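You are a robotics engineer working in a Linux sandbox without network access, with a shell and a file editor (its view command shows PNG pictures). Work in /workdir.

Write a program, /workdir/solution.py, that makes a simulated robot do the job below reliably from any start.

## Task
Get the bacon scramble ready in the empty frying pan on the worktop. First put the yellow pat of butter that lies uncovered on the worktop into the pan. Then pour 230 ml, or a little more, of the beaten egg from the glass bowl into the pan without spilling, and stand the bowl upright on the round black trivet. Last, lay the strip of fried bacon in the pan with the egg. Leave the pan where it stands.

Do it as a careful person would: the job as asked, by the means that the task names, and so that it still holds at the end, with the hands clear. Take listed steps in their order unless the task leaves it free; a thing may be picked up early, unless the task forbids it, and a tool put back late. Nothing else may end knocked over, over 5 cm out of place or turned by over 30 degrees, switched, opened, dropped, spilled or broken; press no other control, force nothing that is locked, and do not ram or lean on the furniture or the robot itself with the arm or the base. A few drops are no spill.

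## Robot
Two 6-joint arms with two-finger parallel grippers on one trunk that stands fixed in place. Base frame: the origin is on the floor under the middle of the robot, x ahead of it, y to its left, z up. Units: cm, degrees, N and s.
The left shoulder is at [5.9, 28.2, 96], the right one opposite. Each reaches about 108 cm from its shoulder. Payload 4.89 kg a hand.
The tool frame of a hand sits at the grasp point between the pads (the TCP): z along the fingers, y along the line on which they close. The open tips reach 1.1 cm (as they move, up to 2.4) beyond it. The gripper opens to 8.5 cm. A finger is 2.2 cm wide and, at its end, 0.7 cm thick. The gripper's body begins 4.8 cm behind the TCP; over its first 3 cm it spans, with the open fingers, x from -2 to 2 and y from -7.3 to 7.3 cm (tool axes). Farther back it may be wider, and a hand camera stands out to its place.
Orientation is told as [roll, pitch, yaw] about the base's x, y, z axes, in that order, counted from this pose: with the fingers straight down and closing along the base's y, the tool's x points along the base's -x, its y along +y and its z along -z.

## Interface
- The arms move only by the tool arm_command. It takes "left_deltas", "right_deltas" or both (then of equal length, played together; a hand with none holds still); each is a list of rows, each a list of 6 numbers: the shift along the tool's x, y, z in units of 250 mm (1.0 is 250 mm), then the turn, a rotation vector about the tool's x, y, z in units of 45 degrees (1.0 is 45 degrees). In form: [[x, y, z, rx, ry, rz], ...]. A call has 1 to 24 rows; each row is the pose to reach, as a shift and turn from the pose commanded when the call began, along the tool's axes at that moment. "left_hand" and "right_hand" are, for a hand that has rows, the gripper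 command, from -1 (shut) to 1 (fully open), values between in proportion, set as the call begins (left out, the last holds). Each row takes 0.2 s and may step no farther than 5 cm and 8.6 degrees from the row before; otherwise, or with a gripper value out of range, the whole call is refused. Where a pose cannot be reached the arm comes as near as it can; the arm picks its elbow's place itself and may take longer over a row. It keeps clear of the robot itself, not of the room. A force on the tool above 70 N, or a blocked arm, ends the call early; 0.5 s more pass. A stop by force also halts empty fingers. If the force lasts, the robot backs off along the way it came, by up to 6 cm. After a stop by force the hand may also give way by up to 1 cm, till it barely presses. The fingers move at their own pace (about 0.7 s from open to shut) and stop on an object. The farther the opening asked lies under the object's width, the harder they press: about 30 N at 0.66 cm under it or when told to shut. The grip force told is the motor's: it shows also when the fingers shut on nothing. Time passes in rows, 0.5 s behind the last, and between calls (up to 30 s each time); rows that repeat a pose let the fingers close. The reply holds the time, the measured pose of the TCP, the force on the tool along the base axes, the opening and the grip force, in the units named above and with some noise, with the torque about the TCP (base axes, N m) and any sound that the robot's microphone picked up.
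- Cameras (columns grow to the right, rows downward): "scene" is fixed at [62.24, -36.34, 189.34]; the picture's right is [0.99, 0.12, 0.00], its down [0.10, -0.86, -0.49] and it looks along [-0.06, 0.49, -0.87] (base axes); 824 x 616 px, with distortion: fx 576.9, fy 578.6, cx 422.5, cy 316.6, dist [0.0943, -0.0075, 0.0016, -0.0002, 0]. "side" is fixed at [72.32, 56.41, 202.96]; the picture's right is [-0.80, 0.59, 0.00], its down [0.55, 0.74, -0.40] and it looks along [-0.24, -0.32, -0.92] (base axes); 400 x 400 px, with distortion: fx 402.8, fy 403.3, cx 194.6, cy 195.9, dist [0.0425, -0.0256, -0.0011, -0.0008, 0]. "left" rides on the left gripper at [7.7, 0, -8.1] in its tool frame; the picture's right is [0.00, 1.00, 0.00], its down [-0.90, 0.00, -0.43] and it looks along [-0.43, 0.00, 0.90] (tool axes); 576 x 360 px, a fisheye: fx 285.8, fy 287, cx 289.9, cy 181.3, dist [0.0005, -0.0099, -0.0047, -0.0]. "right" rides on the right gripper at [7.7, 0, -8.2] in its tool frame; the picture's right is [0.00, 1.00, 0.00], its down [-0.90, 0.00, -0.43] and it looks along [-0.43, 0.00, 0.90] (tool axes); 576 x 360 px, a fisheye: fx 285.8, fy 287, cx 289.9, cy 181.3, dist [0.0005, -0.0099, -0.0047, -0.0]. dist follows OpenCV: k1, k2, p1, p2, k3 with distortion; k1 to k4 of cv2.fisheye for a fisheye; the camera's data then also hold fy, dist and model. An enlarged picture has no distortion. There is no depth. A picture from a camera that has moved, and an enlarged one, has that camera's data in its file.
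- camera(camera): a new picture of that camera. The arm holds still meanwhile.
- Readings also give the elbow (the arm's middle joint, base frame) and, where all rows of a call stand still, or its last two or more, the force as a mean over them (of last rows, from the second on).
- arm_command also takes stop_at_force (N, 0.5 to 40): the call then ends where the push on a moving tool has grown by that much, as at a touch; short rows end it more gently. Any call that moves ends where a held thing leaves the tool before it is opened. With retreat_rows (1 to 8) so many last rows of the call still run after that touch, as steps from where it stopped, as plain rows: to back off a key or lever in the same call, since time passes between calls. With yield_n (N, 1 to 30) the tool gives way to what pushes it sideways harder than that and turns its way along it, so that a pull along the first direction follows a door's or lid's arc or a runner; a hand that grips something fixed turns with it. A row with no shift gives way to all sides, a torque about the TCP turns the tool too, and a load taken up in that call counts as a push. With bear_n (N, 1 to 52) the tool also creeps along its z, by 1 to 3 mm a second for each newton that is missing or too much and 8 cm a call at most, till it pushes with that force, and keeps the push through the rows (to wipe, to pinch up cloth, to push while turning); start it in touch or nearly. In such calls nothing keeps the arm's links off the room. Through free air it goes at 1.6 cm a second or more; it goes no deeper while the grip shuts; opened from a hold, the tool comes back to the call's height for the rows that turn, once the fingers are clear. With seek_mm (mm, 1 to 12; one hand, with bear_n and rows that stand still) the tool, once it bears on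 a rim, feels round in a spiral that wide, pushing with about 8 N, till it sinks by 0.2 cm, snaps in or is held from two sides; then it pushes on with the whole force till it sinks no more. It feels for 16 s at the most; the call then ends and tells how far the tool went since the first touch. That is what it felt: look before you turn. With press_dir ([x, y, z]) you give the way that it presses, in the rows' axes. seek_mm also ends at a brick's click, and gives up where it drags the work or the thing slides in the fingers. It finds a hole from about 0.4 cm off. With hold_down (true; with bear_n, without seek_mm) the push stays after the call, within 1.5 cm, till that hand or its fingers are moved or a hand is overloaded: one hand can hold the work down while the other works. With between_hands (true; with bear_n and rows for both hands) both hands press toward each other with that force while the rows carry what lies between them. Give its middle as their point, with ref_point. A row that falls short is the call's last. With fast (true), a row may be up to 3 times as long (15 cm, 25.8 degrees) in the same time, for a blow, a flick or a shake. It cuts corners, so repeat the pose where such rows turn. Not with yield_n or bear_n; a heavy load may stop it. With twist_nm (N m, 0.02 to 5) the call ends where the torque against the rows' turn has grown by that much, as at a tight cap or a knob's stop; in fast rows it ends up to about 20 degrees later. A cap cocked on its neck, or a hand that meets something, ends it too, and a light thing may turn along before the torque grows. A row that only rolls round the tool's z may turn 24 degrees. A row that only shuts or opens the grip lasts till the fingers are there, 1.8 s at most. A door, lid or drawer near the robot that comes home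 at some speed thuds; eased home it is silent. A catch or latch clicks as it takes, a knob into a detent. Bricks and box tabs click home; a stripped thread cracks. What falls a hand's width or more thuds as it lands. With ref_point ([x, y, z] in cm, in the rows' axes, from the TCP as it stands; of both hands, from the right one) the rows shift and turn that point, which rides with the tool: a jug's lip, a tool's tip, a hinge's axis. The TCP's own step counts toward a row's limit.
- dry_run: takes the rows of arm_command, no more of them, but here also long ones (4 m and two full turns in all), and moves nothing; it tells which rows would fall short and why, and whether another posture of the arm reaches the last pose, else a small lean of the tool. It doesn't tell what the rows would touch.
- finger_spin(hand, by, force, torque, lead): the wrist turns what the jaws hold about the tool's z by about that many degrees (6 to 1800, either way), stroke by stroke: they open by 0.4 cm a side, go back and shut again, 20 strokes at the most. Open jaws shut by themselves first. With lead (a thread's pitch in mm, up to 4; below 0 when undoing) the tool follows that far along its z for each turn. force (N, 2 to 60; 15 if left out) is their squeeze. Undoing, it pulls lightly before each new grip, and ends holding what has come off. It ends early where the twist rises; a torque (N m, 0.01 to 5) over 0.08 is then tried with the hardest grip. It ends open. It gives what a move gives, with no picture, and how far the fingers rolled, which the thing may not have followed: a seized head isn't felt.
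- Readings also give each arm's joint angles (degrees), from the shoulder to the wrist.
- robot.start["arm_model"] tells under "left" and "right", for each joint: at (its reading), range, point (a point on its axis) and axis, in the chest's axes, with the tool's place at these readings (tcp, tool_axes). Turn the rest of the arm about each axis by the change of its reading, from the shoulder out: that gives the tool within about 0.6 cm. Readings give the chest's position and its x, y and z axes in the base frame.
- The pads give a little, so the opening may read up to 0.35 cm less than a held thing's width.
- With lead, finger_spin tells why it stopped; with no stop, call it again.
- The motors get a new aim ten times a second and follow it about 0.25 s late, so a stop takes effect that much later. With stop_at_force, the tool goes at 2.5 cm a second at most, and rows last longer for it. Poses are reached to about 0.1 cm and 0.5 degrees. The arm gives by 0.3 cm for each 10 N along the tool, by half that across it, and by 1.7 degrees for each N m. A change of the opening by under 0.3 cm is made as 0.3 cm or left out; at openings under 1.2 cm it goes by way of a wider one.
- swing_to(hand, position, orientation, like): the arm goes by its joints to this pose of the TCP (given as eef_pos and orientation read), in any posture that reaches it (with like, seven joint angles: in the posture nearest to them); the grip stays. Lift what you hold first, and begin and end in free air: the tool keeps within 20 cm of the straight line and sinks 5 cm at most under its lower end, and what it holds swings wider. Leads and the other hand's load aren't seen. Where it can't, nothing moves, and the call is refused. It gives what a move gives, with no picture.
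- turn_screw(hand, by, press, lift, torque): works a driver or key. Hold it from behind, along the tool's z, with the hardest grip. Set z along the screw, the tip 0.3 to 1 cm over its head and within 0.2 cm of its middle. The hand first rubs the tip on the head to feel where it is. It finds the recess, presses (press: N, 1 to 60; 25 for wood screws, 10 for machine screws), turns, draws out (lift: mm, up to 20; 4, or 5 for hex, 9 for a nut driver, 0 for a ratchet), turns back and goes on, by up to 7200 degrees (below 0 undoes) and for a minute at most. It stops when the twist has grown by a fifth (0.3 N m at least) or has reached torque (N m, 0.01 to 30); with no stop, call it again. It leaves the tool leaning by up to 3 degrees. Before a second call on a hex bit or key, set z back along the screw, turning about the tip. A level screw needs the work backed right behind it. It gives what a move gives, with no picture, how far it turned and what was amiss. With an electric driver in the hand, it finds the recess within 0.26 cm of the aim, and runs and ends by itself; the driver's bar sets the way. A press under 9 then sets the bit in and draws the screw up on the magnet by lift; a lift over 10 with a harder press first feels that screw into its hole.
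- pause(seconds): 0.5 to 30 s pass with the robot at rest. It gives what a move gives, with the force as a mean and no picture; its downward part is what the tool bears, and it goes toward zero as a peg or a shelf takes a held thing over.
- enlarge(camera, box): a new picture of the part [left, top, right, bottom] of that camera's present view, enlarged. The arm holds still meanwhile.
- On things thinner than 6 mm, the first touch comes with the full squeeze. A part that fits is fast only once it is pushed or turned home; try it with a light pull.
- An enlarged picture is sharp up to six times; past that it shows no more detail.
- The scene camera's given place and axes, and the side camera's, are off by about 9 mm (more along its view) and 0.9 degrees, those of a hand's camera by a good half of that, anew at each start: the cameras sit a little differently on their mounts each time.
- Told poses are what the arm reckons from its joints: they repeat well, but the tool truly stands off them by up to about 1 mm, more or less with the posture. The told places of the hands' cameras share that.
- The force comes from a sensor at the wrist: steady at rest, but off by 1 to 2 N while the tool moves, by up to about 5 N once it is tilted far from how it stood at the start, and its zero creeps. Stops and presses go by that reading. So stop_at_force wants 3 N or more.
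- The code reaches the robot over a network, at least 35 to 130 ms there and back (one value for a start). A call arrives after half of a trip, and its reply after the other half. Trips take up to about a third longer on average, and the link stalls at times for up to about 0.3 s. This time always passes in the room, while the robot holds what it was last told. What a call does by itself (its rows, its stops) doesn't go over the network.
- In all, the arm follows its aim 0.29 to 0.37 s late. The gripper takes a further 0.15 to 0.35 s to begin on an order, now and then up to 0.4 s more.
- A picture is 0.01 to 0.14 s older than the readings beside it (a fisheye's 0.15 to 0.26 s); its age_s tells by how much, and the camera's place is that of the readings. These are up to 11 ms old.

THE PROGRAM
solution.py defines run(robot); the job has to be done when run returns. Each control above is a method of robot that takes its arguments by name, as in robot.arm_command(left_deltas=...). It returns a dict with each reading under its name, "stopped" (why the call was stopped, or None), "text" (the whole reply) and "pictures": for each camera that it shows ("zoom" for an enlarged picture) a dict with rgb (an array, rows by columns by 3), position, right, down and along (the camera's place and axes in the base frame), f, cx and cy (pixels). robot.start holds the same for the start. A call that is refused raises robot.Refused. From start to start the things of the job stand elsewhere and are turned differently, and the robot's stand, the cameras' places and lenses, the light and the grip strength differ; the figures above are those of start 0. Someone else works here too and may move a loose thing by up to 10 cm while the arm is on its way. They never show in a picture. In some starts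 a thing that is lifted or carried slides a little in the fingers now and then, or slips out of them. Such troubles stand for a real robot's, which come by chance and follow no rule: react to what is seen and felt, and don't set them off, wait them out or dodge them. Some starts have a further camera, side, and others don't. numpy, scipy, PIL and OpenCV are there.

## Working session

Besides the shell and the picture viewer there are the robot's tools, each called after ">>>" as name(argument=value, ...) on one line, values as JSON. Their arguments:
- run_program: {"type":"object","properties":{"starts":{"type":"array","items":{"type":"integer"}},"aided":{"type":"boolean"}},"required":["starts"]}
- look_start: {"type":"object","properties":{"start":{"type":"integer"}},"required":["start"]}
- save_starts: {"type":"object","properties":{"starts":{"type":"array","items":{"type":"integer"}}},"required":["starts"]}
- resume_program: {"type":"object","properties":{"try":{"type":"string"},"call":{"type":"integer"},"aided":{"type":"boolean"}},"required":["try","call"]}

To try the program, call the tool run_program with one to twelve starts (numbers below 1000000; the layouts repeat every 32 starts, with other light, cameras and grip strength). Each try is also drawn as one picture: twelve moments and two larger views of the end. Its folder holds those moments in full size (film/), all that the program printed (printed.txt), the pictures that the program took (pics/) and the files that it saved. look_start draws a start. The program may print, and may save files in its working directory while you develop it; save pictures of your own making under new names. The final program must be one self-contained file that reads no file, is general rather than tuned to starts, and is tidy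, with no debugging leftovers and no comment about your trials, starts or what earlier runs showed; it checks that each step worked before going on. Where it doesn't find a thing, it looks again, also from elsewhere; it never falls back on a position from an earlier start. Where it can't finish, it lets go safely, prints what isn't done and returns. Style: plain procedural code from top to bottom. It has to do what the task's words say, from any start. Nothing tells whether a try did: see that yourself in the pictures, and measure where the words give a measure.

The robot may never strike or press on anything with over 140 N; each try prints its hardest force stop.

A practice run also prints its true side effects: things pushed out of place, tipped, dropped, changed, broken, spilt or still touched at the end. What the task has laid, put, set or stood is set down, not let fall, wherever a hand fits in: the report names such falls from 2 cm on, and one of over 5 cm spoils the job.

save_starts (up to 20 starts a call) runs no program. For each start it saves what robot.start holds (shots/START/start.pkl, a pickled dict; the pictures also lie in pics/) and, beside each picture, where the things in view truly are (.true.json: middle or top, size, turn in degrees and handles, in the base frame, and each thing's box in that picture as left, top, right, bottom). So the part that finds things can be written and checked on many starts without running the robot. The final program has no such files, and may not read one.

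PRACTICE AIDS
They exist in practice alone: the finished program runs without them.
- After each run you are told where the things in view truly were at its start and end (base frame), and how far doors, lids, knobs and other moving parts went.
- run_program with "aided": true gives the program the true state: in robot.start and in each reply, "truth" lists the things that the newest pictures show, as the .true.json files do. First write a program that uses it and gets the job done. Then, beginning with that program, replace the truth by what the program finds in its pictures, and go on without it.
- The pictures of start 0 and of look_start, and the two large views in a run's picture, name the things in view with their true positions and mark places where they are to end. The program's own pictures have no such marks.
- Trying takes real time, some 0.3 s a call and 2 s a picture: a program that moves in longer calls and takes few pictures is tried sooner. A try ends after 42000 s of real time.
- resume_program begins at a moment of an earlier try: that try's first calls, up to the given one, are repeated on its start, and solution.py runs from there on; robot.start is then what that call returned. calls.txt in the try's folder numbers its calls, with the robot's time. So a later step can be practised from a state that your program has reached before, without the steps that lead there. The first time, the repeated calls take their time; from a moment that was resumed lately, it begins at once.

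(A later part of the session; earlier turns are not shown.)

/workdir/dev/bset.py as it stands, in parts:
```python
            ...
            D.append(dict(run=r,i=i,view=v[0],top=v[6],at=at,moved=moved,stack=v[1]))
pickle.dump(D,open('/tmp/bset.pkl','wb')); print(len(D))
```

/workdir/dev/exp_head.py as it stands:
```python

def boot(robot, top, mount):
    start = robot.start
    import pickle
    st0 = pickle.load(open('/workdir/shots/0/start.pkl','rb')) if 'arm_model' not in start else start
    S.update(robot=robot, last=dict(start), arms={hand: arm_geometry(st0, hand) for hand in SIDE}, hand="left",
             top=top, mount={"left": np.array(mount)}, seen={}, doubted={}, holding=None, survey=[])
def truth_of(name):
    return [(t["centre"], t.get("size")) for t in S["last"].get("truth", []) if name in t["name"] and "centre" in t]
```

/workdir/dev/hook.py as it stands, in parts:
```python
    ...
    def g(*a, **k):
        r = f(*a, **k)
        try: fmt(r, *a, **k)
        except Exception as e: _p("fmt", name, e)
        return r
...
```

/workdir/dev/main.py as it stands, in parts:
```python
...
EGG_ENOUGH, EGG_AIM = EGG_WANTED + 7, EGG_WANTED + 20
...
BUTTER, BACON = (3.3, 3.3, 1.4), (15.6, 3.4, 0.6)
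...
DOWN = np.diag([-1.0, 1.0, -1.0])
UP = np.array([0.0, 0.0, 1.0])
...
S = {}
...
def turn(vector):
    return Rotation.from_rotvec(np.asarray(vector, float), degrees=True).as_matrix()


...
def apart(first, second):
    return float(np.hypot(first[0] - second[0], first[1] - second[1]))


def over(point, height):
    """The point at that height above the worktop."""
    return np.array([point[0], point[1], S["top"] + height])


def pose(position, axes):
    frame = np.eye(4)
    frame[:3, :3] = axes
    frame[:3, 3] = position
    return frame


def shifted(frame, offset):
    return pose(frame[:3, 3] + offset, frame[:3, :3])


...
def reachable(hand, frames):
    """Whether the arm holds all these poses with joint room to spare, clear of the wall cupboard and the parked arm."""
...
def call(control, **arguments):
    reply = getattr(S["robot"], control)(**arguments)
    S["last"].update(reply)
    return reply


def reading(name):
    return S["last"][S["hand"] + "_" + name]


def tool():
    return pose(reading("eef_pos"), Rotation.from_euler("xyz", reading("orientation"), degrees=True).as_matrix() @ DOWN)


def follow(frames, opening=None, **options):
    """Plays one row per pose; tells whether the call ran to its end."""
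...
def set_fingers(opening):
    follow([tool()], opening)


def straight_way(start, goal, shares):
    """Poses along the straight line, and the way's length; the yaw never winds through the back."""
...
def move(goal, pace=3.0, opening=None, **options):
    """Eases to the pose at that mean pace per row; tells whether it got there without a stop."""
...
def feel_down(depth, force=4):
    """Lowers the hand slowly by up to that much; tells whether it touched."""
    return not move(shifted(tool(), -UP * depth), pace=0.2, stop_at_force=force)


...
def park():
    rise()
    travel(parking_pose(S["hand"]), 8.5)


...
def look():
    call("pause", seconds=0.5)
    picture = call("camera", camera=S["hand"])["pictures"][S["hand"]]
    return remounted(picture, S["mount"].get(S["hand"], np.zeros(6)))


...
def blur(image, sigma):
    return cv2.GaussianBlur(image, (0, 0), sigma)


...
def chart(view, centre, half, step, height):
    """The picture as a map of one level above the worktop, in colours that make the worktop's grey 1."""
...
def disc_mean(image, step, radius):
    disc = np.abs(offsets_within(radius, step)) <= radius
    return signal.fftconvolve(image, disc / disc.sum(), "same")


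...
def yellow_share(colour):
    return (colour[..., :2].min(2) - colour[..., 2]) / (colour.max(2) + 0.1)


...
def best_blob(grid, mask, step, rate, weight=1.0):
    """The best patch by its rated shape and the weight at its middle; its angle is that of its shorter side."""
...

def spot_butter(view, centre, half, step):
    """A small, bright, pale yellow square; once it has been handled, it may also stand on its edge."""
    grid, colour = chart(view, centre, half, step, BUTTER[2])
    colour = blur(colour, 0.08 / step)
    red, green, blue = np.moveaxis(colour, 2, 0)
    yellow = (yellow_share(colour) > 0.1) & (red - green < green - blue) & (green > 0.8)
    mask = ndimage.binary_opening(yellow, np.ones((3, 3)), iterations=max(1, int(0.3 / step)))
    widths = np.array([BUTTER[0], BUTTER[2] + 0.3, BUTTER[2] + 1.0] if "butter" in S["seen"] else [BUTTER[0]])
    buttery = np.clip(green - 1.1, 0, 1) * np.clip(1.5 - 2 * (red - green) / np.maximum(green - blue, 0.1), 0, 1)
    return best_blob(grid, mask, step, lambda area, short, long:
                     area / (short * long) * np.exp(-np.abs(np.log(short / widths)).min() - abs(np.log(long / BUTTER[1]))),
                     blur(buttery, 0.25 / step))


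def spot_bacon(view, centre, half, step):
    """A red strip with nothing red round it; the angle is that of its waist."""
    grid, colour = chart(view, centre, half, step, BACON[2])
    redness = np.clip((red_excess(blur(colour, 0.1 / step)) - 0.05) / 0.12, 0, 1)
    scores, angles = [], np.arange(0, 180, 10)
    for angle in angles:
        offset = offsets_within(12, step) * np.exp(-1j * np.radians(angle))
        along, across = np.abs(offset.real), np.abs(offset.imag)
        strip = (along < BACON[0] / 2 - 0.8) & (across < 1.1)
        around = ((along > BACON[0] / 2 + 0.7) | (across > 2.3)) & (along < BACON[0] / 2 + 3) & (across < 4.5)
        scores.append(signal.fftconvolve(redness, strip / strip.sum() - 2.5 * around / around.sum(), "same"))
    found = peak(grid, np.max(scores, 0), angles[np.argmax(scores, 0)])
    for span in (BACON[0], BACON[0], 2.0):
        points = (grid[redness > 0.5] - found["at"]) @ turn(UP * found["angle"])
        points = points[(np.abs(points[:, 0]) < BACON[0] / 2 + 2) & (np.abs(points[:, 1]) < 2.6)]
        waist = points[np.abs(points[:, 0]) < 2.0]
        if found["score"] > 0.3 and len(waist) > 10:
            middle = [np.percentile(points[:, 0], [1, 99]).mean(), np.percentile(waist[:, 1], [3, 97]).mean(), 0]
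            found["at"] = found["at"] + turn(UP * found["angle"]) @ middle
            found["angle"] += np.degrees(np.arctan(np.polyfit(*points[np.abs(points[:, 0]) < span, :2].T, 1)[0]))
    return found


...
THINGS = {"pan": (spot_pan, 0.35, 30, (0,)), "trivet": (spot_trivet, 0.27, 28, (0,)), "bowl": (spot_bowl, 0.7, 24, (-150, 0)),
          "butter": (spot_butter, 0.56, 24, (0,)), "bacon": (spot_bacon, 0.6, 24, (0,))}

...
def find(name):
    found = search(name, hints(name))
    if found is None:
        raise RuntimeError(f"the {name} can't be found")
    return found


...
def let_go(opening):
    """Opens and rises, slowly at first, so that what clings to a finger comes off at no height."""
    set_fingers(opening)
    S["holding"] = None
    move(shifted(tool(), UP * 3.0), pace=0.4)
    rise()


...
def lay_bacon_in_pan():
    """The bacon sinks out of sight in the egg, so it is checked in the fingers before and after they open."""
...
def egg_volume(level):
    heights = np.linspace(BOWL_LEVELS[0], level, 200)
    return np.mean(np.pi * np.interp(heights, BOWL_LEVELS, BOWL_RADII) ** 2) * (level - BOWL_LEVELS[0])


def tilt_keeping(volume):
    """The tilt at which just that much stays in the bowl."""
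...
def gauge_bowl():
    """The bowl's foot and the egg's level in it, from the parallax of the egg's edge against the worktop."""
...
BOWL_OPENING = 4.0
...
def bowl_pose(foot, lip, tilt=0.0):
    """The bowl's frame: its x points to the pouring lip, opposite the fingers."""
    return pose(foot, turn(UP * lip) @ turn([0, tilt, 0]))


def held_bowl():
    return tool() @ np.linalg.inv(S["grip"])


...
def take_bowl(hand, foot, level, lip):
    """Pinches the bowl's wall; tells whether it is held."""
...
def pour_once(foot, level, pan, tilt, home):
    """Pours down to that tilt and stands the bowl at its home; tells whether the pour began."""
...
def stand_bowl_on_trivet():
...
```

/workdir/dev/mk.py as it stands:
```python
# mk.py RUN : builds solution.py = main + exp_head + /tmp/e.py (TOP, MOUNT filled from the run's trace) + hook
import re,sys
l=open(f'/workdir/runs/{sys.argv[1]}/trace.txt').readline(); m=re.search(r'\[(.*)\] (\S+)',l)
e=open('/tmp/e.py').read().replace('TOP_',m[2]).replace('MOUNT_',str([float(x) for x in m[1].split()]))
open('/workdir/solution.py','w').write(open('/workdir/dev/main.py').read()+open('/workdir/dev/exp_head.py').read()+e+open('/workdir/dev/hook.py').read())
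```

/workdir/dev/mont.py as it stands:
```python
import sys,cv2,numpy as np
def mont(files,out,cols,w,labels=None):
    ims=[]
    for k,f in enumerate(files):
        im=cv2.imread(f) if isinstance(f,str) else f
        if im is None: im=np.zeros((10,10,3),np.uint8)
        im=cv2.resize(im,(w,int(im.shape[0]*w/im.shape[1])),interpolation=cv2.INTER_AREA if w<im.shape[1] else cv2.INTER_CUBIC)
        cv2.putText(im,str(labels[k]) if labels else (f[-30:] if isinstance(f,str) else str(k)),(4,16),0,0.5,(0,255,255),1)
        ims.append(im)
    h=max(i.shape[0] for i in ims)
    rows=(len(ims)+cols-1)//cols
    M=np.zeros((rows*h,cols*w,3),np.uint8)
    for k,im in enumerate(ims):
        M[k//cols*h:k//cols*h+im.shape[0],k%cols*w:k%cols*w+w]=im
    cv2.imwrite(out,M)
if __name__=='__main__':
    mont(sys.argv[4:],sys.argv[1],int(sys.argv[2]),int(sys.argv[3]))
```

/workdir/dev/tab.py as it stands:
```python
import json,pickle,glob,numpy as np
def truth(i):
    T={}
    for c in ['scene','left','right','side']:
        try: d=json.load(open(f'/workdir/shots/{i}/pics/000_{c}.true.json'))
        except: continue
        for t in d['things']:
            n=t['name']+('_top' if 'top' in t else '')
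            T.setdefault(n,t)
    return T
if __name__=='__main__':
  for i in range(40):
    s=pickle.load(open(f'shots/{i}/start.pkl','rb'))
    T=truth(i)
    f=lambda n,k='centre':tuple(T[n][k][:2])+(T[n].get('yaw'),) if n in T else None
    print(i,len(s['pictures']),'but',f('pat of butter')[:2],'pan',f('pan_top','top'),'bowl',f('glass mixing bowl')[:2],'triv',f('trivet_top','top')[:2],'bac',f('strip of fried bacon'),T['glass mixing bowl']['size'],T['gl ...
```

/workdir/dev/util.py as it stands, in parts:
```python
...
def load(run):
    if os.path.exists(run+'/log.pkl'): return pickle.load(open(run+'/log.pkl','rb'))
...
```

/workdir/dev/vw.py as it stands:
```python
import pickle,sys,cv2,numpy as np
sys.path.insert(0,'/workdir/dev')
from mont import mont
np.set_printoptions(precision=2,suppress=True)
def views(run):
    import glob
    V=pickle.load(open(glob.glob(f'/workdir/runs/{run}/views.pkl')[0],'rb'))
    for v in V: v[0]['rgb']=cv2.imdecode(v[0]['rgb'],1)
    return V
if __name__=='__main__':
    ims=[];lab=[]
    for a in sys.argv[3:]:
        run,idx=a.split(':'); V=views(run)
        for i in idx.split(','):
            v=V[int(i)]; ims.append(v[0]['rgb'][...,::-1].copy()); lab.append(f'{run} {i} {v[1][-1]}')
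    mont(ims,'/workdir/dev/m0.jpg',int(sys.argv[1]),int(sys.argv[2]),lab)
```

View /workdir/dev/m0.jpg

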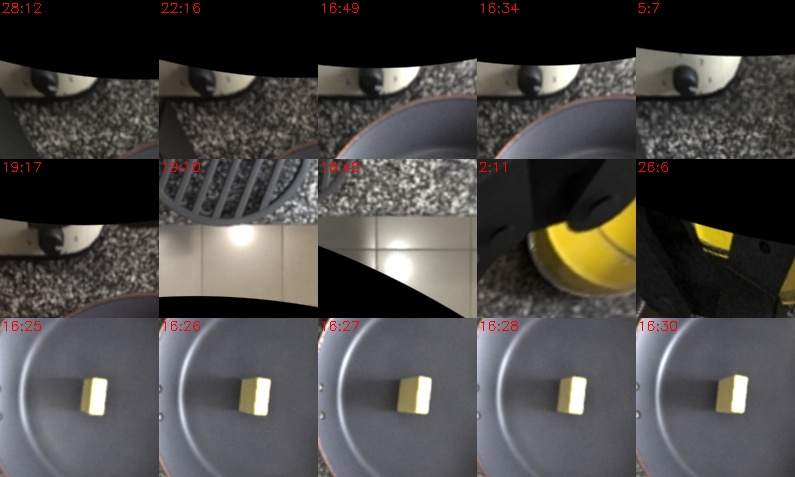

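```bash
cd /workdir/dev; cat > /tmp/b5.py <<'E'
src=open('/tmp/b3.py').read()
exec(src.split('for kind in')[0])
def parts(view,centre,half,step,kind):
    grid, colour = chart(view, centre, half, step, BUTTER[2])
    colour = blur(colour, 0.08 / step)
    red, green, blue = np.moveaxis(colour, 2, 0)
    yellow = (yellow_share(colour) > 0.1) & (red - green < green - blue) & (green > 0.8)
    mask = ndimage.binary_opening(yellow|(colour.min(2)>kind[0]), np.ones((3, 3)), iterations=max(1, int(0.3 / step)))
    buttery = np.clip(green - 1.1, 0, 1) * np.clip(1.5 - 2 * (red - green) / np.maximum(green - blue, 0.4), 0, 1)
    dull = (np.abs(blur(green, 0.3/step) - kind[1]) < kind[2]).astype(np.float32)
    around = (16*disc_mean(dull, step, 4) - 9*disc_mean(dull, step, 3))/7
    return grid,mask,ndimage.maximum_filter(blur(buttery,0.25/step), int(1.2/step))*np.clip(around/0.85,0,1)
exec('for kind in ((1.6,0.9,0.6),(1.7,0.85,0.55),(1.8,0.9,0.6)):'+src.split('for kind in (0,1.5,1.7):')[1])
E
python3 /tmp/b5.py | tr -d "'"
```

```text
(1.6, 0.9, 0.6) true low [(0.62, (16, True)), (0.62, (21, True)), (0.63, (10, True)), (0.63, (2, True)), (0.65, (19, True)), (0.66, (22, True)), (0.66, (26, True))] err [0.08 0.13 0.2 ]
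  false [(0.67, 0.49, 021_start18, 6, [34.0, 18.0]), (0.6, 0.6, 021_start19, 10, [36.0, -45.0]), (0.58, 0.32, 021_start16, 40, [40.0, -32.0]), (0.53, 0.38, 015_start2, 5, [36.0, -26.0]), (0.5, 0.37, 011_start2, 5, [36.0, -26.0]), (0.49, 0.49, 011_start7, 5, [40.0, -25.0]), (0.48, 0.35, 021_start16, 49, [89.0, 41.0])] 0.6
(1.7, 0.85, 0.55) true low [(0.62, (16, True)), (0.62, (21, True)), (0.63, (10, True)), (0.63, (2, True)), (0.65, (19, True)), (0.66, (22, True)), (0.66, (26, True))] err [0.08 0.13 0.2 ]
  false [(0.54, 0.28, 021_start16, 40, [40.0, -32.0]), (0.48, 0.42, 021_start16, 45, [89.0, 41.0]), (0.48, 0.38, 021_start19, 17, [84.0, 41.0]), (0.47, 0.38, 021_start16, 30, [89.0, 40.0]), (0.47, 0.37, 021_start16, 34, [89.0, 41.0]), (0.46, 0.46, 011_start7, 5, [40.0, -24.0]), (0.46, 0.44, 021_start16, 41, [89.0, 40.0])] 0.46
(1.8, 0.9, 0.6) true low [(0.56, (16, False)), (0.61, (16, True)), (0.62, (21, True)), (0.63, (10, True)), (0.63, (2, True)), (0.65, (19, True)), (0.66, (22, True))] err [0.09 0.14 0.21]
  false [(0.65, 0.47, 021_start19, 10, [36.0, -45.0]), (0.52, 0.41, 021_start16, 30, [89.0, 41.0]), (0.52, 0.38, 021_start19, 17, [84.0, 41.0]), (0.52, 0.33, 021_start26, 6, [39.0, 12.0]), (0.51, 0.4, 021_start16, 45, [89.0, 40.0]), (0.5, 0.47, 011_start7, 5, [40.0, -24.0]), (0.49, 0.42, 021_start16, 41, [89.0, 40.0])] 0.47
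```

```bash
cd /workdir/dev; cat > /tmp/ed.py <<'E'
s=open('/workdir/dev/main.py').read()
a=s.index('def spot_butter'); b=s.index('def spot_bacon')
s=s[:a]+'''def spot_butter(view, centre, half, step):
    """A small square, pale yellow or glaring white, on dull ground; once handled, it may also stand on its edge."""
    grid, colour = chart(view, centre, half, step, BUTTER[2])
    colour = blur(colour, 0.08 / step)
    red, green, blue = np.moveaxis(colour, 2, 0)
    yellow = (yellow_share(colour) > 0.1) & (red - green < green - blue) & (green > 0.8)
    mask = ndimage.binary_opening(yellow | (colour.min(2) > 1.7), np.ones((3, 3)), iterations=max(1, int(0.3 / step)))
    buttery = np.clip(green - 1.1, 0, 1) * np.clip(1.5 - 2 * (red - green) / np.maximum(green - blue, 0.4), 0, 1)
    dull = np.abs(blur(green, 0.3 / step) - 0.85) < 0.55
    dull_around = (16 * disc_mean(dull, step, 4) - 9 * disc_mean(dull, step, 3)) / 7
    weight = ndimage.maximum_filter(blur(buttery, 0.25 / step), int(1.2 / step)) * np.clip(dull_around / 0.9, 0, 1)
    length = BUTTER[0] + 0.3
    widths = np.array([length, BUTTER[2] + 0.4, BUTTER[2] + 1.1] if "butter" in S["seen"] else [length])
    return best_blob(grid, mask, step, lambda area, short, long:
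                     area / (short * long) * np.exp(-np.abs(np.log(short / widths)).min() - abs(np.log(long / length))), weight)


'''+s[b:]
open('/workdir/dev/main.py','w').write(s)
E
python3 /tmp/ed.py; cat > btest.py <<'E'
import pickle,numpy as np,sys,cv2
sys.path.insert(0,'/workdir/dev'); import main as M
from main import *
np.set_printoptions(precision=2,suppress=True)
D=pickle.load(open('/tmp/bset.pkl','rb')); bb=M.best_blob
tr={};fa=[]
for d in D:
    c=np.append(d['view']['position'][:2],0)
    def sc(near,edge):
        S.update(top=d['top'],seen={'butter':1} if edge else {})
        M.best_blob=lambda g,m,s,r,w: bb(g,m,s,r,w*((np.linalg.norm(g[...,:2]-d['at'][:2],axis=2)<(6 if d['moved'] else 3))==near))
        return M.spot_butter(d['view'],c,26,0.125)
    if apart(c,d['at'])<9:
        f=sc(True,d['moved']); tr.setdefault((d['run'][4:].replace('start',''),d['moved']),[]).append((f['score'],0 if d['moved'] else apart(f['at'],d['at'])))
    f=sc(False,True); f0=sc(False,False); fa.append((round(f['score'],2),round(f0['score'],2),d['run'],d['i'],f['at'][:2].round().tolist()))
lo=sorted((round(min(s for s,e in v),2),k) for k,v in tr.items())
print('true low',lo[:9],'err',np.percentile([e for v in tr.values() for s,e in v if s>0.5 and e>0],[50,90,100]))
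print('false',sorted(fa,reverse=True)[:7],max(x[1] for x in fa))
M.best_blob=bb
from tab import truth
res=[]
for i in range(40):
    st=pickle.load(open(f'/workdir/shots/{i}/start.pkl','rb')); b=truth(i)['pat of butter']['centre']; S.update(top=91,seen={})
    res.append(str(i)+':'+','.join('%.2f%s'%(f['score'],'' if apart(f['at'],b)<5 else '!') for f in [M.spot_butter(st['pictures'][c],M.WORKTOP_MIDDLE,M.WORKTOP_HALF,0.25) for c in ('scene','left','right')]))
print(' '.join(res).replace('0.','.'))
E
python3 btest.py | tr -d "'"
```

```text
true low [(0.62, (16, True)), (0.7, (2, True)), (0.71, (3, True)), (0.72, (21, True)), (0.73, (10, True)), (0.73, (22, True)), (0.74, (3, False)), (0.75, (12, True)), (0.75, (19, True))] err [0.08 0.13 0.2 ]
false [(0.48, 0.35, 021_start16, 30, [89.0, 40.0]), (0.47, 0.23, 021_start16, 40, [40.0, -32.0]), (0.46, 0.35, 021_start16, 45, [89.0, 41.0]), (0.46, 0.32, 015_start13, 6, [38.0, 16.0]), (0.45, 0.31, 021_start19, 17, [84.0, 41.0]), (0.45, 0.31, 021_start16, 34, [89.0, 41.0]), (0.44, 0.27, 011_start3, 23, [89.0, 51.0])] 0.43
0:.76,.81,.71 1:.58,.78,.78 2:.76,.59,.78 3:.73,.49,.63 4:.63,.68,.70 5:.81,.77,.71 6:.72,.74,.75 7:.75,.82,.73 8:.69,.78,.80 9:.66,.86,.77 10:.71,.73,.61 11:.77,.79,.63 12:.70,.80,.73 13:.80,.80,.72 14:.69,.71,.86 15:.67,.87,.72 16:.66,.71,.70 17:.74,.67,.63 18:.69,.83,.71 19:.55,.79,.76 20:.78,.79,.63 21:.73,.80,.74 22:.38,.63,.74 23:.74,.75,.74 24:.69,.67,.73 25:.85,.72,.69 26:.74,.81,.70 27:.75,.77,.68 28:.77,.74,.59 29:.75,.65,.80 30:.41,.75,.73 31:.70,.80,.78 32:.79,.79,.65 33:.72,.78,.68 34:.82,.82,.80 35:.78,.81,.75 36:.66,.74,.59 37:.75,.81,.72 38:.77,.70,.77 39:.74,.54,.76
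```

```bash
cd /workdir; sed -i 's/"butter": (spot_butter, 0.56,/"butter": (spot_butter, 0.55,/' dev/main.py; tail -22 runs/021_start28/trace.txt | cut -c1-170; awk '$2>165 && $2<200' runs/021_start28/calls.txt | tr '\n' ';'
```

```text
53 find trivet [ 51.75 -33.75] s 0.48 a 0 err  #5
59 find bacon [51.32 18.27] s 0.96 a 139 err  #6
64 find pan [63. 40.] s 0.77 a 0 err  #7
69 find butter [52.96  4.99] s 0.81 a -84 err  #8
74 there butter True #9
78 feel True 93.09 0.6
124 pinch butter True 3.32 2.8
132 under pan True #10
136 feel False 93.88 -0.1
144 find pan [63. 40.] s 0.73 a 0 err  #11
147 find butter [63.06 44.84] s 0.77 a -90 err  #12
156 find bowl [72.82 15.06] s 0.94 a -8 err  #13
165 gauge [73.02 14.91 90.92] 3.33 383 err 
177 find pan [63. 40.] s 0.75 a 0 err  #17
177 plan ('left', -70, -70)
182 there bowl True #18
196 STOP bowl stopped in row 11 (left hand): the held thing left the tool; [ 61.69  44.22 103.84] off 8.85 w 0.
200 poured False tilt 59.02
211 find bowl [63.7  37.79] s 0.98 a 0 err  #21
219 gauge [63.75 37.7  91.32] 3.36 387 err 
230 find pan [63. 40.] s 0.44 a 0 err  #25
230 plan None
98 165.3 s pause;99 165.4 s camera;100 167.2 s arm_command;101 171.4 s arm_command;102 175.6 s arm_command;103 176.6 s pause;104 176.7 s camera;105 179.2 s arm_command;106 180.6 s arm_command;107 181.7 s pause;108 181.8 s camera;109 185.1 s arm_command;110 186.7 s arm_command;111 187.8 s pause;112 187.9 s camera;113 189.2 s arm_command;114 190.8 s arm_command;115 191.9 s pause;116 192.0 s camera;117 193.6 s arm_command;118 196.3 s arm_command;119 197.9 s arm_command;
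```

```bash
cd /workdir; awk '$2>=196 && $2<206' runs/021_start28/calls.txt | tr '\n' ';'; cat > /tmp/e.py <<'E'
def run(robot):
    boot(robot, TOP_, MOUNT_)
    S["seen"].update(trivet={"at":over((51.75,-33.75),1.8)}, bowl={"at":over((61.7,44),3)}, pan={"at":over((63,40),4.8)}, bacon={"at":over((51.32,18.27),0.6),"angle":139.0})
    S["butter_aside"]=4.8
    let_go(BOWL_OPENING)
    home=over((73.02,14.91),0)
    foot, level = gauge_bowl()
    pan=find("pan")["at"]; before=egg_volume(level)
    pour_once(foot, level, pan, tilt_keeping(before-EGG_AIM), home)
    foot, level = gauge_bowl()
    print("poured", before-egg_volume(level))
    stand_bowl_on_trivet()
    lay_bacon_in_pan()
    park()
E
python3 dev/mk.py 021_start28
```

```text
118 196.3 s arm_command;119 197.9 s arm_command;120 200.3 s arm_command;121 204.9 s arm_command;
```

>>> resume_program(try="021_start28", call=118)

```text
start 28: the program crashed; ended at 528 s after 209 calls; force stops 0; side effects: none; picture: runs/024_start28/film.png
truly, at the start (base frame, cm): pat of butter middle [53.0, 5.0, 91.7]; pan top [63.0, 40.0, 91.4], turned 90.0 degrees; glass mixing bowl middle [73.0, 15.0, 94.8], turned -90.0 degrees; frying pan middle [63.0, 49.6, 95.2], turned 90.0 degrees; trivet top [51.8, -33.7, 92.8], turned 0.0 degrees; strip of fried bacon middle [51.4, 18.3, 91.3], turned 144.0 degrees; trivet middle [51.8, -33.7, 91.9], turned 0.0 degrees; toaster browning dial middle [81.7, 53.5, 94.8], turned to 100.0 degrees (shut 0.0, open 250.0)
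truly, at the end (base frame, cm): pat of butter middle [62.1, 48.8, 92.1]; pan top [63.0, 39.9, 91.4], turned 90.0 degrees; glass mixing bowl middle [52.1, -33.9, 96.6], turned -83.0 degrees; frying pan middle [63.0, 49.5, 95.2], turned 90.0 degrees; trivet top [51.8, -33.7, 92.8], turned 0.0 degrees; strip of fried bacon middle [63.1, 37.2, 91.7], turned -174.0 degrees; toaster browning dial middle [81.7, 53.5, 94.8], turned to 100.0 degrees (shut 0.0, open 250.0); top drawer middle [69.1, 45.0, 77.6], slid to 0.0 (shut 0.0, open 63.0); toaster cancel button middle [82.0, 59.5, 94.8], slid to -0.0 (shut 0.0, open 0.2); toaster lever middle [92.6, 56.5, 103.6], slid to -0.0 (shut 0.0, open 7.6); toaster middle [95.7, 56.5, 100.5], turned -90.0 degrees; egg carton lid middle [101.5, 28.0, 96.9], turned to -0.0 degrees (shut 0.0, open 150.0); egg carton middle [101.5, 28.0, 92.7], turned -90.0 degrees; whisk middle [75.0, 0.1, 93.0], turned 159.0 degrees; dish cloth middle [51.0, -65.3, 91.1], its own corners [[38.9, -55.8, 91.1], [41.0, -76.2, 91.1], [61.7, -74.2, 91.5], [59.6, -53.9, 91.1]], 100% lying open; second drawer middle [69.1, 45.0, 63.3], slid to 0.0 (shut 0.0, open 63.0)
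truly, parts that move: toaster browning dial turns from 0 (shut) to 250 (open) degrees: 100 at the start, 100 to 100 on the way, 100 at the end; top drawer slides from 0 (shut) to 630 (open) mm: 0 at the start, 0 to 0 on the way, 0 at the end; toaster lever slides from 0 (shut) to 76 (open) mm: -0 at the start, -0 to -0 on the way, -0 at the end; egg carton lid turns from 0 (shut) to 150 (open) degrees: -0 at the start, -0 to -0 on the way, -0 at the end; second drawer slides from 0 (shut) to 630 (open) mm: 0 at the start, 0 to 0 on the way, 0 at the end; range oven dial turns from 0 (shut) to 260 (open) degrees: 0 at the start, 0 to 0 on the way, 0 at the end; toaster cancel button slides from 0 (shut) to 2 (open) mm: -0 at the start, -0 to -0 on the way, -0 at the end
poured 0.22703313717443052
Traceback (most recent call last):
  File "solution.py", line 1208, in run
    _run(robot)
    ~~~~^^^^^^^
  File "solution.py", line 1156, in run
    lay_bacon_in_pan()
    ~~~~~~~~~~~~~~~~^^
  File "solution.py", line 828, in lay_bacon_in_pan
    raise RuntimeError("the bacon clings to the fingers")
RuntimeError: the bacon clings to the fingers
```

```bash
cd /workdir; cut -c1-150 runs/024_start28/trace.txt; cd dev; python3 - <<'E'
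import sys; sys.path.insert(0,'.')
from vw import views
V=views('024_start28'); print(len(V))
E
```

```text
213 find bowl [63.79 37.78] s 1. a -45 err  #1
222 gauge [63.75 37.7  91.32] 3.36 387 err 
233 find pan [63. 40.] s 0.46 a 0 err  #5
233 plan ('left', -70, -70)
239 there bowl True #6
250 STOP bowl stopped in row 4 (left hand): the held thing left the tool;  [ 61.32  44.44 103.92] off 0.13 w 0.
254 poured False tilt 58.47
264 find bowl [64.27 36.05] s 0.97 a 0 err  #9
273 gauge [64.28 36.05 91.32] 3.35 387 err 
287 find trivet [ 51.75 -33.75] s 0.47 a 0 err  #13
298 find bowl [64.28 36.18] s 0.99 a 0 err  #14
301 find bowl [64.28 36.18] s 0.99 a 0 err  #15
310 gauge [64.28 36.06 91.32] 3.35 386 err 
310 plan ('left', -70, -70)
323 there bowl True #19
331 STOP bowl stopped in row 8 (left hand): the held thing left the tool;  [ 61.89  42.92 104.  ] off 0.83 w 0.
343 find trivet [ 51.75 -33.75] s 0.47 a 0 err  #21
355 find bowl [64.67 35.7 ] s 0.99 a 0 err  #22
357 find bowl [64.67 35.7 ] s 0.99 a 0 err  #23
366 gauge [64.74 35.59 91.32] 3.36 387 err 
366 plan ('left', -70, -70)
379 there bowl True #27
395 slid 1.2 resid  #30
400 slid 1.2 resid  #31
402 under trivet True #32
405 slid 1.2 resid  #33
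408 feel True 99.6 -5.9
417 find bowl [ 51.91 -34.5 ] s 0.93 a 83 err  #34
426 find pan [63.   39.88] s 0.72 a 0 err  #35
429 find bacon [51.31 18.3 ] s 0.96 a 139 err  #36
436 there bacon True #37
440 feel True 93.09 1.1
509 pinch bacon True 2.88 2.3
516 under pan True #38
520 feel False 94.71 0.4
521 in fingers True #39
528 in fingers True #40
41
```

```bash
cd /workdir; cd dev; python3 vw.py 2 480 024_start28:5,21,39,40
```

```text
(no output)
```

View /workdir/dev/m0.jpg

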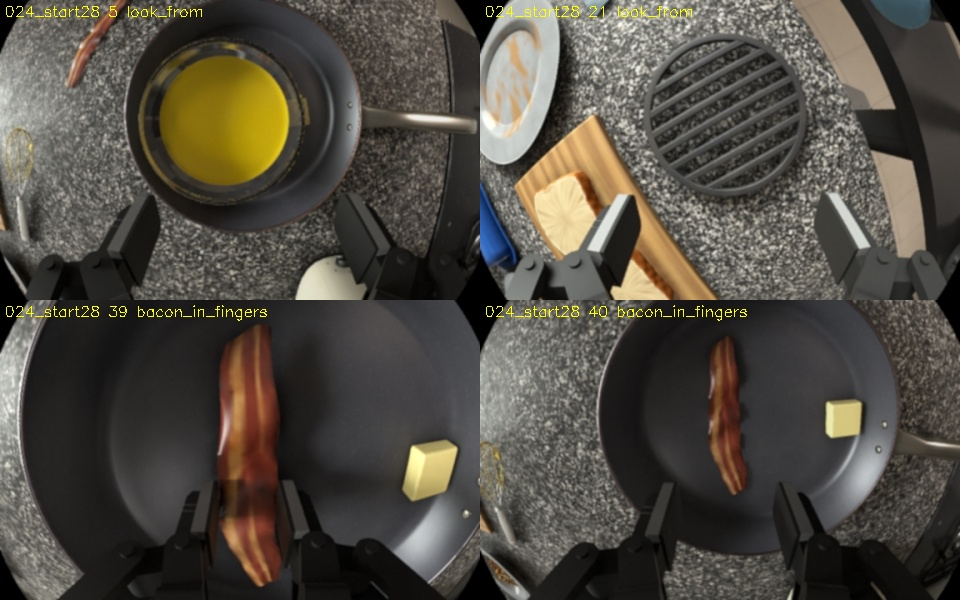

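```bash
cd /workdir; cat > /tmp/e.py <<'E'
def run(robot):
    boot(robot, TOP_, MOUNT_)
    S["seen"].update(trivet={"at":over((51.75,-33.75),1.8)}, bowl={"at":over((73.02,14.91),3)}, pan={"at":over((63,40),4.8)}, bacon={"at":over((51.32,18.27),0.6),"angle":139.0})
    foot=over((73.02,14.91),0)
    def show(tag):
        call("camera",camera="left")
        t=[t for t in S["last"]["truth"] if "bowl" in t["name"] and "centre" in t]
        B=held_bowl()
        print(tag, round(S["last"]["time_s"],1), "z",round(B[2,3]-S["top"],1), "w",reading("grip_width"),"F",reading("finger_force"),"fz",reading("wrist_force")[2], [(np.round(B[:3,:3].T@(np.array(x["centre"])-B[:3,3])-[0,0,3.75],1).tolist(),x.get("tilt")) for x in t][:1], S["last"]["stopped"])
    print(take_bowl("left",foot,3.33,-70)); show("took")
    for h,w in ((1.3,8),(2.0,4),(1.0,0),(2.5,0),(1.0,0),(2.5,0),(1.0,0),(2.5,0),(1.0,0),(2.5,0),(1.0,0),(2.5,0),(1.0,0),(2.5,0)):
        move(bowl_pose(over(foot,h),-70)@S["grip"],1.2); show("at")
        if w: call("pause",seconds=w); show("waited")
        if reading("grip_width")<0.12: break
E
python3 dev/mk.py 021_start28
```

```text
(no output)
```

>>> resume_program(try="021_start28", call=104, aided=true)

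```text
start 28: the program ran to its end; ended at 220 s after 41 calls; force stops 0; side effects: egg bowl is still touched; picture: runs/025_start28/film.png
truly, at the start (base frame, cm): pat of butter middle [53.0, 5.0, 91.7]; pan top [63.0, 40.0, 91.4], turned 90.0 degrees; glass mixing bowl middle [73.0, 15.0, 94.8], turned -90.0 degrees; frying pan middle [63.0, 49.6, 95.2], turned 90.0 degrees; trivet top [51.8, -33.7, 92.8], turned 0.0 degrees; strip of fried bacon middle [51.4, 18.3, 91.3], turned 144.0 degrees; trivet middle [51.8, -33.7, 91.9], turned 0.0 degrees; toaster browning dial middle [81.7, 53.5, 94.8], turned to 100.0 degrees (shut 0.0, open 250.0)
truly, at the end (base frame, cm): pat of butter middle [63.1, 45.0, 92.1]; pan top [63.0, 40.0, 91.4], turned 90.0 degrees; glass mixing bowl middle [73.1, 14.9, 97.3], turned -89.0 degrees; frying pan middle [63.0, 49.6, 95.2], turned 90.0 degrees; trivet top [51.8, -33.7, 92.8], turned 0.0 degrees; strip of fried bacon middle [51.4, 18.3, 91.3], turned 144.0 degrees; whisk middle [75.0, 0.1, 93.0], turned 159.0 degrees; egg carton lid middle [101.5, 28.0, 96.9], turned to -0.0 degrees (shut 0.0, open 150.0); top drawer middle [69.1, 45.0, 77.6], slid to 0.0 (shut 0.0, open 63.0); egg carton middle [101.5, 28.0, 92.7], turned -90.0 degrees; ramekin middle [98.2, 6.0, 93.3], turned -90.0 degrees; toaster browning dial middle [81.7, 53.5, 94.8], turned to 100.0 degrees (shut 0.0, open 250.0); salt shaker middle [107.5, 11.5, 95.4], turned -90.0 degrees; toaster cancel button middle [82.0, 59.5, 94.8], slid to -0.0 (shut 0.0, open 0.2); pepper mill middle [107.0, 4.0, 100.0], turned -90.0 degrees; toaster lever middle [92.6, 56.5, 103.6], slid to -0.0 (shut 0.0, open 7.6)
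truly, parts that move: toaster browning dial turns from 0 (shut) to 250 (open) degrees: 100 at the start, 100 to 100 on the way, 100 at the end; top drawer slides from 0 (shut) to 630 (open) mm: 0 at the start, 0 to 0 on the way, 0 at the end; toaster lever slides from 0 (shut) to 76 (open) mm: -0 at the start, -0 to -0 on the way, -0 at the end; egg carton lid turns from 0 (shut) to 150 (open) degrees: -0 at the start, -0 to -0 on the way, -0 at the end; second drawer slides from 0 (shut) to 630 (open) mm: 0 at the start, 0 to 0 on the way, 0 at the end; range oven dial turns from 0 (shut) to 260 (open) degrees: 0 at the start, 0 to 0 on the way, 0 at the end; toaster cancel button slides from 0 (shut) to 2 (open) mm: -0 at the start, -0 to -0 on the way, -0 at the end
True
took 187.7 z -0.1 w 0.52 F 21.8 fz 0.0 [([-0.0, 0.1, 0.2], 0)] None
at 189.3 z 1.2 w 0.52 F 21.5 fz -8.6 [([0.1, 0.1, 0.1], 0)] None
waited 198.0 z 1.2 w 0.52 F 21.2 fz -8.4 [([0.1, 0.1, 0.1], 0)] None
at 199.3 z 2.0 w 0.52 F 21.9 fz -8.1 [([0.0, 0.1, 0.2], 0)] None
waited 204.0 z 2.0 w 0.52 F 21.9 fz -8.1 [([0.0, 0.1, 0.2], 0)] None
at 205.3 z 1.0 w 0.52 F 21.8 fz -7.8 [([0.0, 0.0, 0.1], 0)] None
at 206.6 z 2.5 w 0.52 F 21.6 fz -8.4 [([0.1, 0.0, 0.1], 0)] None
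at 207.8 z 1.0 w 0.52 F 22.0 fz -7.5 [([-0.0, 0.1, 0.1], 0)] None
at 209.1 z 2.5 w 0.52 F 21.7 fz -8.5 [([0.0, 0.1, 0.1], 0)] None
at 210.4 z 0.9 w 0.52 F 21.8 fz -7.4 [([0.1, 0.1, 0.1], 0)] None
at 211.7 z 2.6 w 0.52 F 21.9 fz -8.8 [([0.0, 0.1, 0.2], 0)] None
at 213.0 z 1.0 w 0.52 F 22.5 fz -7.6 [([0.1, 0.0, 0.1], 0)] None
at 214.2 z 2.5 w 0.52 F 21.9 fz -8.3 [([0.1, 0.1, 0.2], 0)] None
at 215.5 z 1.0 w 0.52 F 21.8 fz -7.6 [([0.1, 0.0, 0.1], 0)] None
at 216.8 z 2.5 w 0.52 F 21.7 fz -8.7 [([0.0, 0.1, 0.2], 0)] None
at 218.1 z 1.0 w 0.52 F 22.3 fz -7.4 [([0.0, 0.1, 0.1], 0)] None
at 219.4 z 2.5 w 0.52 F 22.0 fz -8.4 [([0.1, 0.1, 0.1], 1)] None
```

```bash
cd /workdir; cat > /tmp/e.py <<'E'
def run(robot):
    global rim_grip, still_there
    boot(robot, TOP_, MOUNT_)
    S["seen"].update(trivet={"at":over((51.75,-33.75),1.8)}, bowl={"at":over((73.02,14.91),3)}, pan={"at":over((63,40),4.8)}, bacon={"at":over((51.32,18.27),0.6),"angle":139.0})
    still_there=lambda *a: True
    def bowl():
        call("camera",camera="left")
        return [t for t in S["last"]["truth"] if "bowl" in t["name"] and "centre" in t][0]
    def show():
        x=bowl(); B=held_bowl()
        return "z%.1f w%.2f F%.0f d%.1f t%s|"%(B[2,3]-S["top"],reading("grip_width"),reading("finger_force"),(B[:3,:3].T@(np.array(x["centre"])-B[:3,3]))[2]-3.75,x.get("tilt"))
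    foot=over((73.02,14.91),0)
    for H,lean in ((5.0,7),(5.0,7),(5.0,7),(4.5,9),(4.5,9),(4.5,9),(5.9,5.5),(5.9,5.5),(5.9,5.5)):
        rim_grip=lambda level: pose([-6.7 - 0.095 * H+ (5.5-lean)*-0.01, 0, H], turn([0, -lean, 0]) @ turn(UP * 90) @ DOWN)
        ok=take_bowl("left",foot,3.33,-70); out=[show()]
        for h,dy in ((3,0),(6.5,0),(6.5,-3),(6.5,0),(6.5,-3),(6.5,0)):
            move(bowl_pose(over(foot+[dy,0,0],h),-70)@S["grip"],1.5); out.append(show())
            if reading("grip_width")<0.12: break
        print(H,ok," ".join(out))
        if reading("grip_width")>0.12:
            move(bowl_pose(over(foot,3.0),-70)@S["grip"],1.5); feel_down(4)
        let_go(BOWL_OPENING)
        x=bowl(); foot=over(x["centre"],0)
        if x.get("tilt",0)>5: break
E
python3 dev/mk.py 021_start28
```

```text
(no output)
```

>>> resume_program(try="021_start28", call=104, aided=true)

```text
start 28: the program ran to its end; ended at 431 s after 216 calls; force stops 0; side effects: none; picture: runs/026_start28/film.png
truly, at the start (base frame, cm): pat of butter middle [53.0, 5.0, 91.7]; pan top [63.0, 40.0, 91.4], turned 90.0 degrees; glass mixing bowl middle [73.0, 15.0, 94.8], turned -90.0 degrees; frying pan middle [63.0, 49.6, 95.2], turned 90.0 degrees; trivet top [51.8, -33.7, 92.8], turned 0.0 degrees; strip of fried bacon middle [51.4, 18.3, 91.3], turned 144.0 degrees; trivet middle [51.8, -33.7, 91.9], turned 0.0 degrees; toaster browning dial middle [81.7, 53.5, 94.8], turned to 100.0 degrees (shut 0.0, open 250.0)
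truly, at the end (base frame, cm): pat of butter middle [63.1, 45.0, 92.1]; pan top [63.0, 40.0, 91.4], turned 90.0 degrees; glass mixing bowl middle [70.5, 13.9, 94.8], turned -97.0 degrees; frying pan middle [63.0, 49.6, 95.2], turned 90.0 degrees; trivet top [51.8, -33.7, 92.8], turned 0.0 degrees; strip of fried bacon middle [51.4, 18.3, 91.3], turned 144.0 degrees; whisk middle [75.0, 0.1, 93.0], turned 159.0 degrees; egg carton lid middle [101.5, 28.0, 96.9], turned to -0.0 degrees (shut 0.0, open 150.0); ramekin middle [98.2, 6.0, 93.3], turned -90.0 degrees; egg carton middle [101.5, 28.0, 92.7], turned -90.0 degrees; top drawer middle [69.1, 45.0, 77.6], slid to 0.0 (shut 0.0, open 63.0); toaster browning dial middle [81.7, 53.5, 94.8], turned to 100.0 degrees (shut 0.0, open 250.0); salt shaker middle [107.5, 11.5, 95.4], turned -90.0 degrees; toaster cancel button middle [82.0, 59.5, 94.8], slid to -0.0 (shut 0.0, open 0.2); dish cloth middle [51.0, -65.3, 91.1], its own corners [[38.9, -55.8, 91.1], [41.0, -76.2, 91.1], [61.7, -74.2, 91.5], [59.6, -53.9, 91.1]], 100% lying open; pepper mill middle [107.0, 4.0, 100.0], turned -90.0 degrees
truly, parts that move: toaster browning dial turns from 0 (shut) to 250 (open) degrees: 100 at the start, 100 to 100 on the way, 100 at the end; toaster cancel button slides from 0 (shut) to 2 (open) mm: -0 at the start, -0 to -0 on the way, -0 at the end; toaster lever slides from 0 (shut) to 76 (open) mm: -0 at the start, -0 to -0 on the way, -0 at the end; top drawer slides from 0 (shut) to 630 (open) mm: 0 at the start, 0 to 0 on the way, 0 at the end; egg carton lid turns from 0 (shut) to 150 (open) degrees: -0 at the start, -0 to -0 on the way, -0 at the end; second drawer slides from 0 (shut) to 630 (open) mm: 0 at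 the start, 0 to 0 on the way, 0 at the end
5.0 True z-0.2 w0.52 F22 d0.4 t1| z3.1 w0.52 F22 d-0.3 t2| z6.6 w0.56 F22 d-0.3 t2| z6.6 w0.00 F19 d-6.5 t0|
5.0 True z-0.1 w0.36 F20 d0.3 t1| z3.0 w0.36 F20 d0.3 t2| z6.6 w0.36 F20 d0.3 t2| z6.5 w0.36 F20 d0.3 t2| z6.5 w0.36 F20 d0.3 t1| z6.5 w0.36 F19 d0.3 t2| z6.5 w0.36 F20 d0.3 t2|
5.0 True z-0.2 w0.40 F20 d0.3 t0| z3.0 w0.40 F21 d0.3 t2| z6.6 w0.40 F20 d0.3 t2| z6.5 w0.40 F20 d0.2 t1| z6.5 w0.40 F20 d0.2 t1| z6.5 w0.40 F20 d0.3 t1| z6.5 w0.40 F20 d0.3 t1|
4.5 True z-0.1 w0.52 F22 d0.2 t0| z3.0 w0.52 F22 d0.2 t1| z6.6 w0.52 F22 d0.3 t2| z6.5 w0.52 F22 d0.2 t1| z6.5 w0.52 F22 d0.2 t1| z6.5 w0.52 F22 d0.2 t1| z6.5 w0.52 F22 d0.2 t1|
4.5 True z-0.1 w0.60 F22 d0.3 t0| z3.2 w2.00 F8 d-1.9 t13| z6.4 w1.08 F20 d-0.8 t5| z6.5 w0.84 F21 d-0.5 t3| z6.5 w0.84 F22 d-0.5 t2| z6.5 w0.84 F21 d-0.5 t3| z6.5 w0.84 F22 d-0.4 t2|
4.5 True z-0.1 w0.56 F22 d0.2 t0| z3.1 w0.56 F23 d0.2 t1| z6.6 w0.56 F22 d0.3 t2| z6.4 w0.56 F22 d0.2 t1| z6.6 w0.56 F22 d0.3 t1| z6.6 w0.56 F23 d0.2 t1| z6.4 w0.56 F22 d0.2 t1|
5.9 True z-0.0 w0.40 F20 d0.1 t0| z2.9 w0.40 F20 d0.1 t0| z6.5 w0.40 F20 d0.1 t0| z6.6 w0.40 F21 d0.1 t0| z6.5 w0.40 F20 d0.0 t0| z6.5 w0.40 F20 d0.0 t0| z6.5 w0.40 F21 d0.1 t0|
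5.9 True z-0.1 w0.40 F20 d0.2 t0| z2.9 w0.40 F20 d0.1 t0| z6.6 w0.40 F20 d0.1 t1| z6.4 w0.40 F21 d0.1 t0| z6.5 w0.40 F20 d0.1 t1| z6.5 w0.40 F20 d0.1 t0| z6.5 w0.40 F20 d0.1 t0|
5.9 True z-0.1 w0.40 F20 d0.2 t0| z3.1 w0.40 F20 d0.1 t0| z6.4 w0.88 F22 d-2.7 t12| z6.5 w0.88 F23 d-2.7 t11| z6.5 w0.88 F22 d-2.8 t12| z6.5 w0.88 F23 d-2.8 t12| z6.6 w0.88 F23 d-2.7 t12|
```

```bash
cd /workdir
cat > /tmp/e0.py <<'E'
def run(robot):
    global rim_grip, still_there, rim_drop
    boot(robot, TOP_, MOUNT_)
    S["seen"].update(trivet={"at":over((51.75,-33.75),1.8)}, bowl={"at":over((73.02,14.91),3)}, pan={"at":over((63,40),4.8)}, bacon={"at":over((51.32,18.27),0.6),"angle":139.0})
    still_there=lambda *a: True
    real_drop=rim_drop; rim_drop=lambda: 0.0
    def bowl():
        call("camera",camera="left")
        return [t for t in S["last"]["truth"] if "bowl" in t["name"] and "centre" in t][0]
    foot=over((73.02,14.91),0)
    H,lean=HH
    rim_grip=lambda level: pose([-6.7 - 0.095 * H, 0, H], turn([0, -lean, 0]) @ turn(UP * 90) @ DOWN)
    for k in range(22):
        ok=take_bowl("left",foot,3.33,-70); w0=reading("grip_width"); ws=[]
        for h,dy in ((4.5,0),(4.5,-4),(4.5,0)):
            follow(straight_way(tool(),bowl_pose(over(np.array([71+dy,14.5]),h),-70)@S["grip"],np.linspace(0,1,9)[1:])[0]); ws.append(reading("grip_width"))
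            if ws[-1]<0.12: break
        x=bowl(); B=held_bowl(); d=(B[:3,:3].T@(np.array(x["centre"])-B[:3,3]))[2]-3.75
        if d<-0.2 or x.get("tilt",0)>3: print(k,"t%.0f"%S["last"]["time_s"],w0,ws,"d%.1f tilt %s"%(d,x.get("tilt")), "rim %.1f"%real_drop() if ws[-1]>0.12 else "LOST")
        if ws[-1]>0.12:
            move(shifted(tool(),-UP*max(3.5+1.3*min(d,0),0.1)),1.5); feel_down(4)
        set_fingers(BOWL_OPENING); S["holding"]=None; move(shifted(tool(),UP*8))
        x=bowl(); foot=over(x["centre"],0)
        if x.get("tilt",0)>5: print("tipped"); break
    print("carries",k+1)
E
sed 's/HH/5.9,5.5/' /tmp/e0.py > /tmp/e.py; python3 dev/mk.py 021_start28
```

```text
(no output)
```

>>> resume_program(try="021_start28", call=104, aided=true)

```text
start 28: the program ran to its end; ended at 671 s after 296 calls; force stops 0; side effects: none; picture: runs/027_start28/film.png
truly, at the start (base frame, cm): pat of butter middle [53.0, 5.0, 91.7]; pan top [63.0, 40.0, 91.4], turned 90.0 degrees; glass mixing bowl middle [73.0, 15.0, 94.8], turned -90.0 degrees; frying pan middle [63.0, 49.6, 95.2], turned 90.0 degrees; trivet top [51.8, -33.7, 92.8], turned 0.0 degrees; strip of fried bacon middle [51.4, 18.3, 91.3], turned 144.0 degrees; trivet middle [51.8, -33.7, 91.9], turned 0.0 degrees; toaster browning dial middle [81.7, 53.5, 94.8], turned to 100.0 degrees (shut 0.0, open 250.0)
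truly, at the end (base frame, cm): pat of butter middle [63.1, 45.0, 92.1]; pan top [63.0, 40.0, 91.4], turned 90.0 degrees; glass mixing bowl middle [71.1, 14.5, 94.8], turned -79.0 degrees; frying pan middle [63.0, 49.6, 95.2], turned 90.0 degrees; trivet top [51.8, -33.7, 92.8], turned 0.0 degrees; strip of fried bacon middle [51.4, 18.3, 91.3], turned 144.0 degrees; whisk middle [75.0, 0.1, 93.0], turned 159.0 degrees; egg carton lid middle [101.5, 28.0, 96.9], turned to -0.0 degrees (shut 0.0, open 150.0); ramekin middle [98.2, 6.0, 93.3], turned -90.0 degrees; egg carton middle [101.5, 28.0, 92.7], turned -90.0 degrees; top drawer middle [69.1, 45.0, 77.6], slid to 0.0 (shut 0.0, open 63.0); toaster browning dial middle [81.7, 53.5, 94.8], turned to 100.0 degrees (shut 0.0, open 250.0); salt shaker middle [107.5, 11.5, 95.4], turned -90.0 degrees; toaster cancel button middle [82.0, 59.5, 94.8], slid to -0.0 (shut 0.0, open 0.2); toaster lever middle [92.6, 56.5, 103.6], slid to -0.0 (shut 0.0, open 7.6); pepper mill middle [107.0, 4.0, 100.0], turned -90.0 degrees
truly, parts that move: toaster browning dial turns from 0 (shut) to 250 (open) degrees: 100 at the start, 100 to 100 on the way, 100 at the end; toaster cancel button slides from 0 (shut) to 2 (open) mm: -0 at the start, -0 to -0 on the way, -0 at the end; toaster lever slides from 0 (shut) to 76 (open) mm: -0 at the start, -0 to -0 on the way, -0 at the end; top drawer slides from 0 (shut) to 630 (open) mm: 0 at the start, 0 to 0 on the way, 0 at the end; egg carton lid turns from 0 (shut) to 150 (open) degrees: -0 at the start, -0 to -0 on the way, -0 at the end; second drawer slides from 0 (shut) to 630 (open) mm: 0 at the start, 0 to 0 on the way, 0 at the end
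6 t326 0.48 [0.48, 0.48, 0.44] d-0.4 tilt 0 rim 0.7
7 t349 0.44 [0.36, 0.88, 0.88] d-2.7 tilt 12 rim 0.0
12 t461 0.36 [0.36, 0.36, 0.36] d-0.5 tilt 0 rim 0.7
14 t506 0.4 [0.4, 0.92, 0.92] d-3.2 tilt 14 rim 0.0
20 t640 0.4 [0.4, 0.52, 0.48] d-1.4 tilt 2 rim 1.2
carries 22
```

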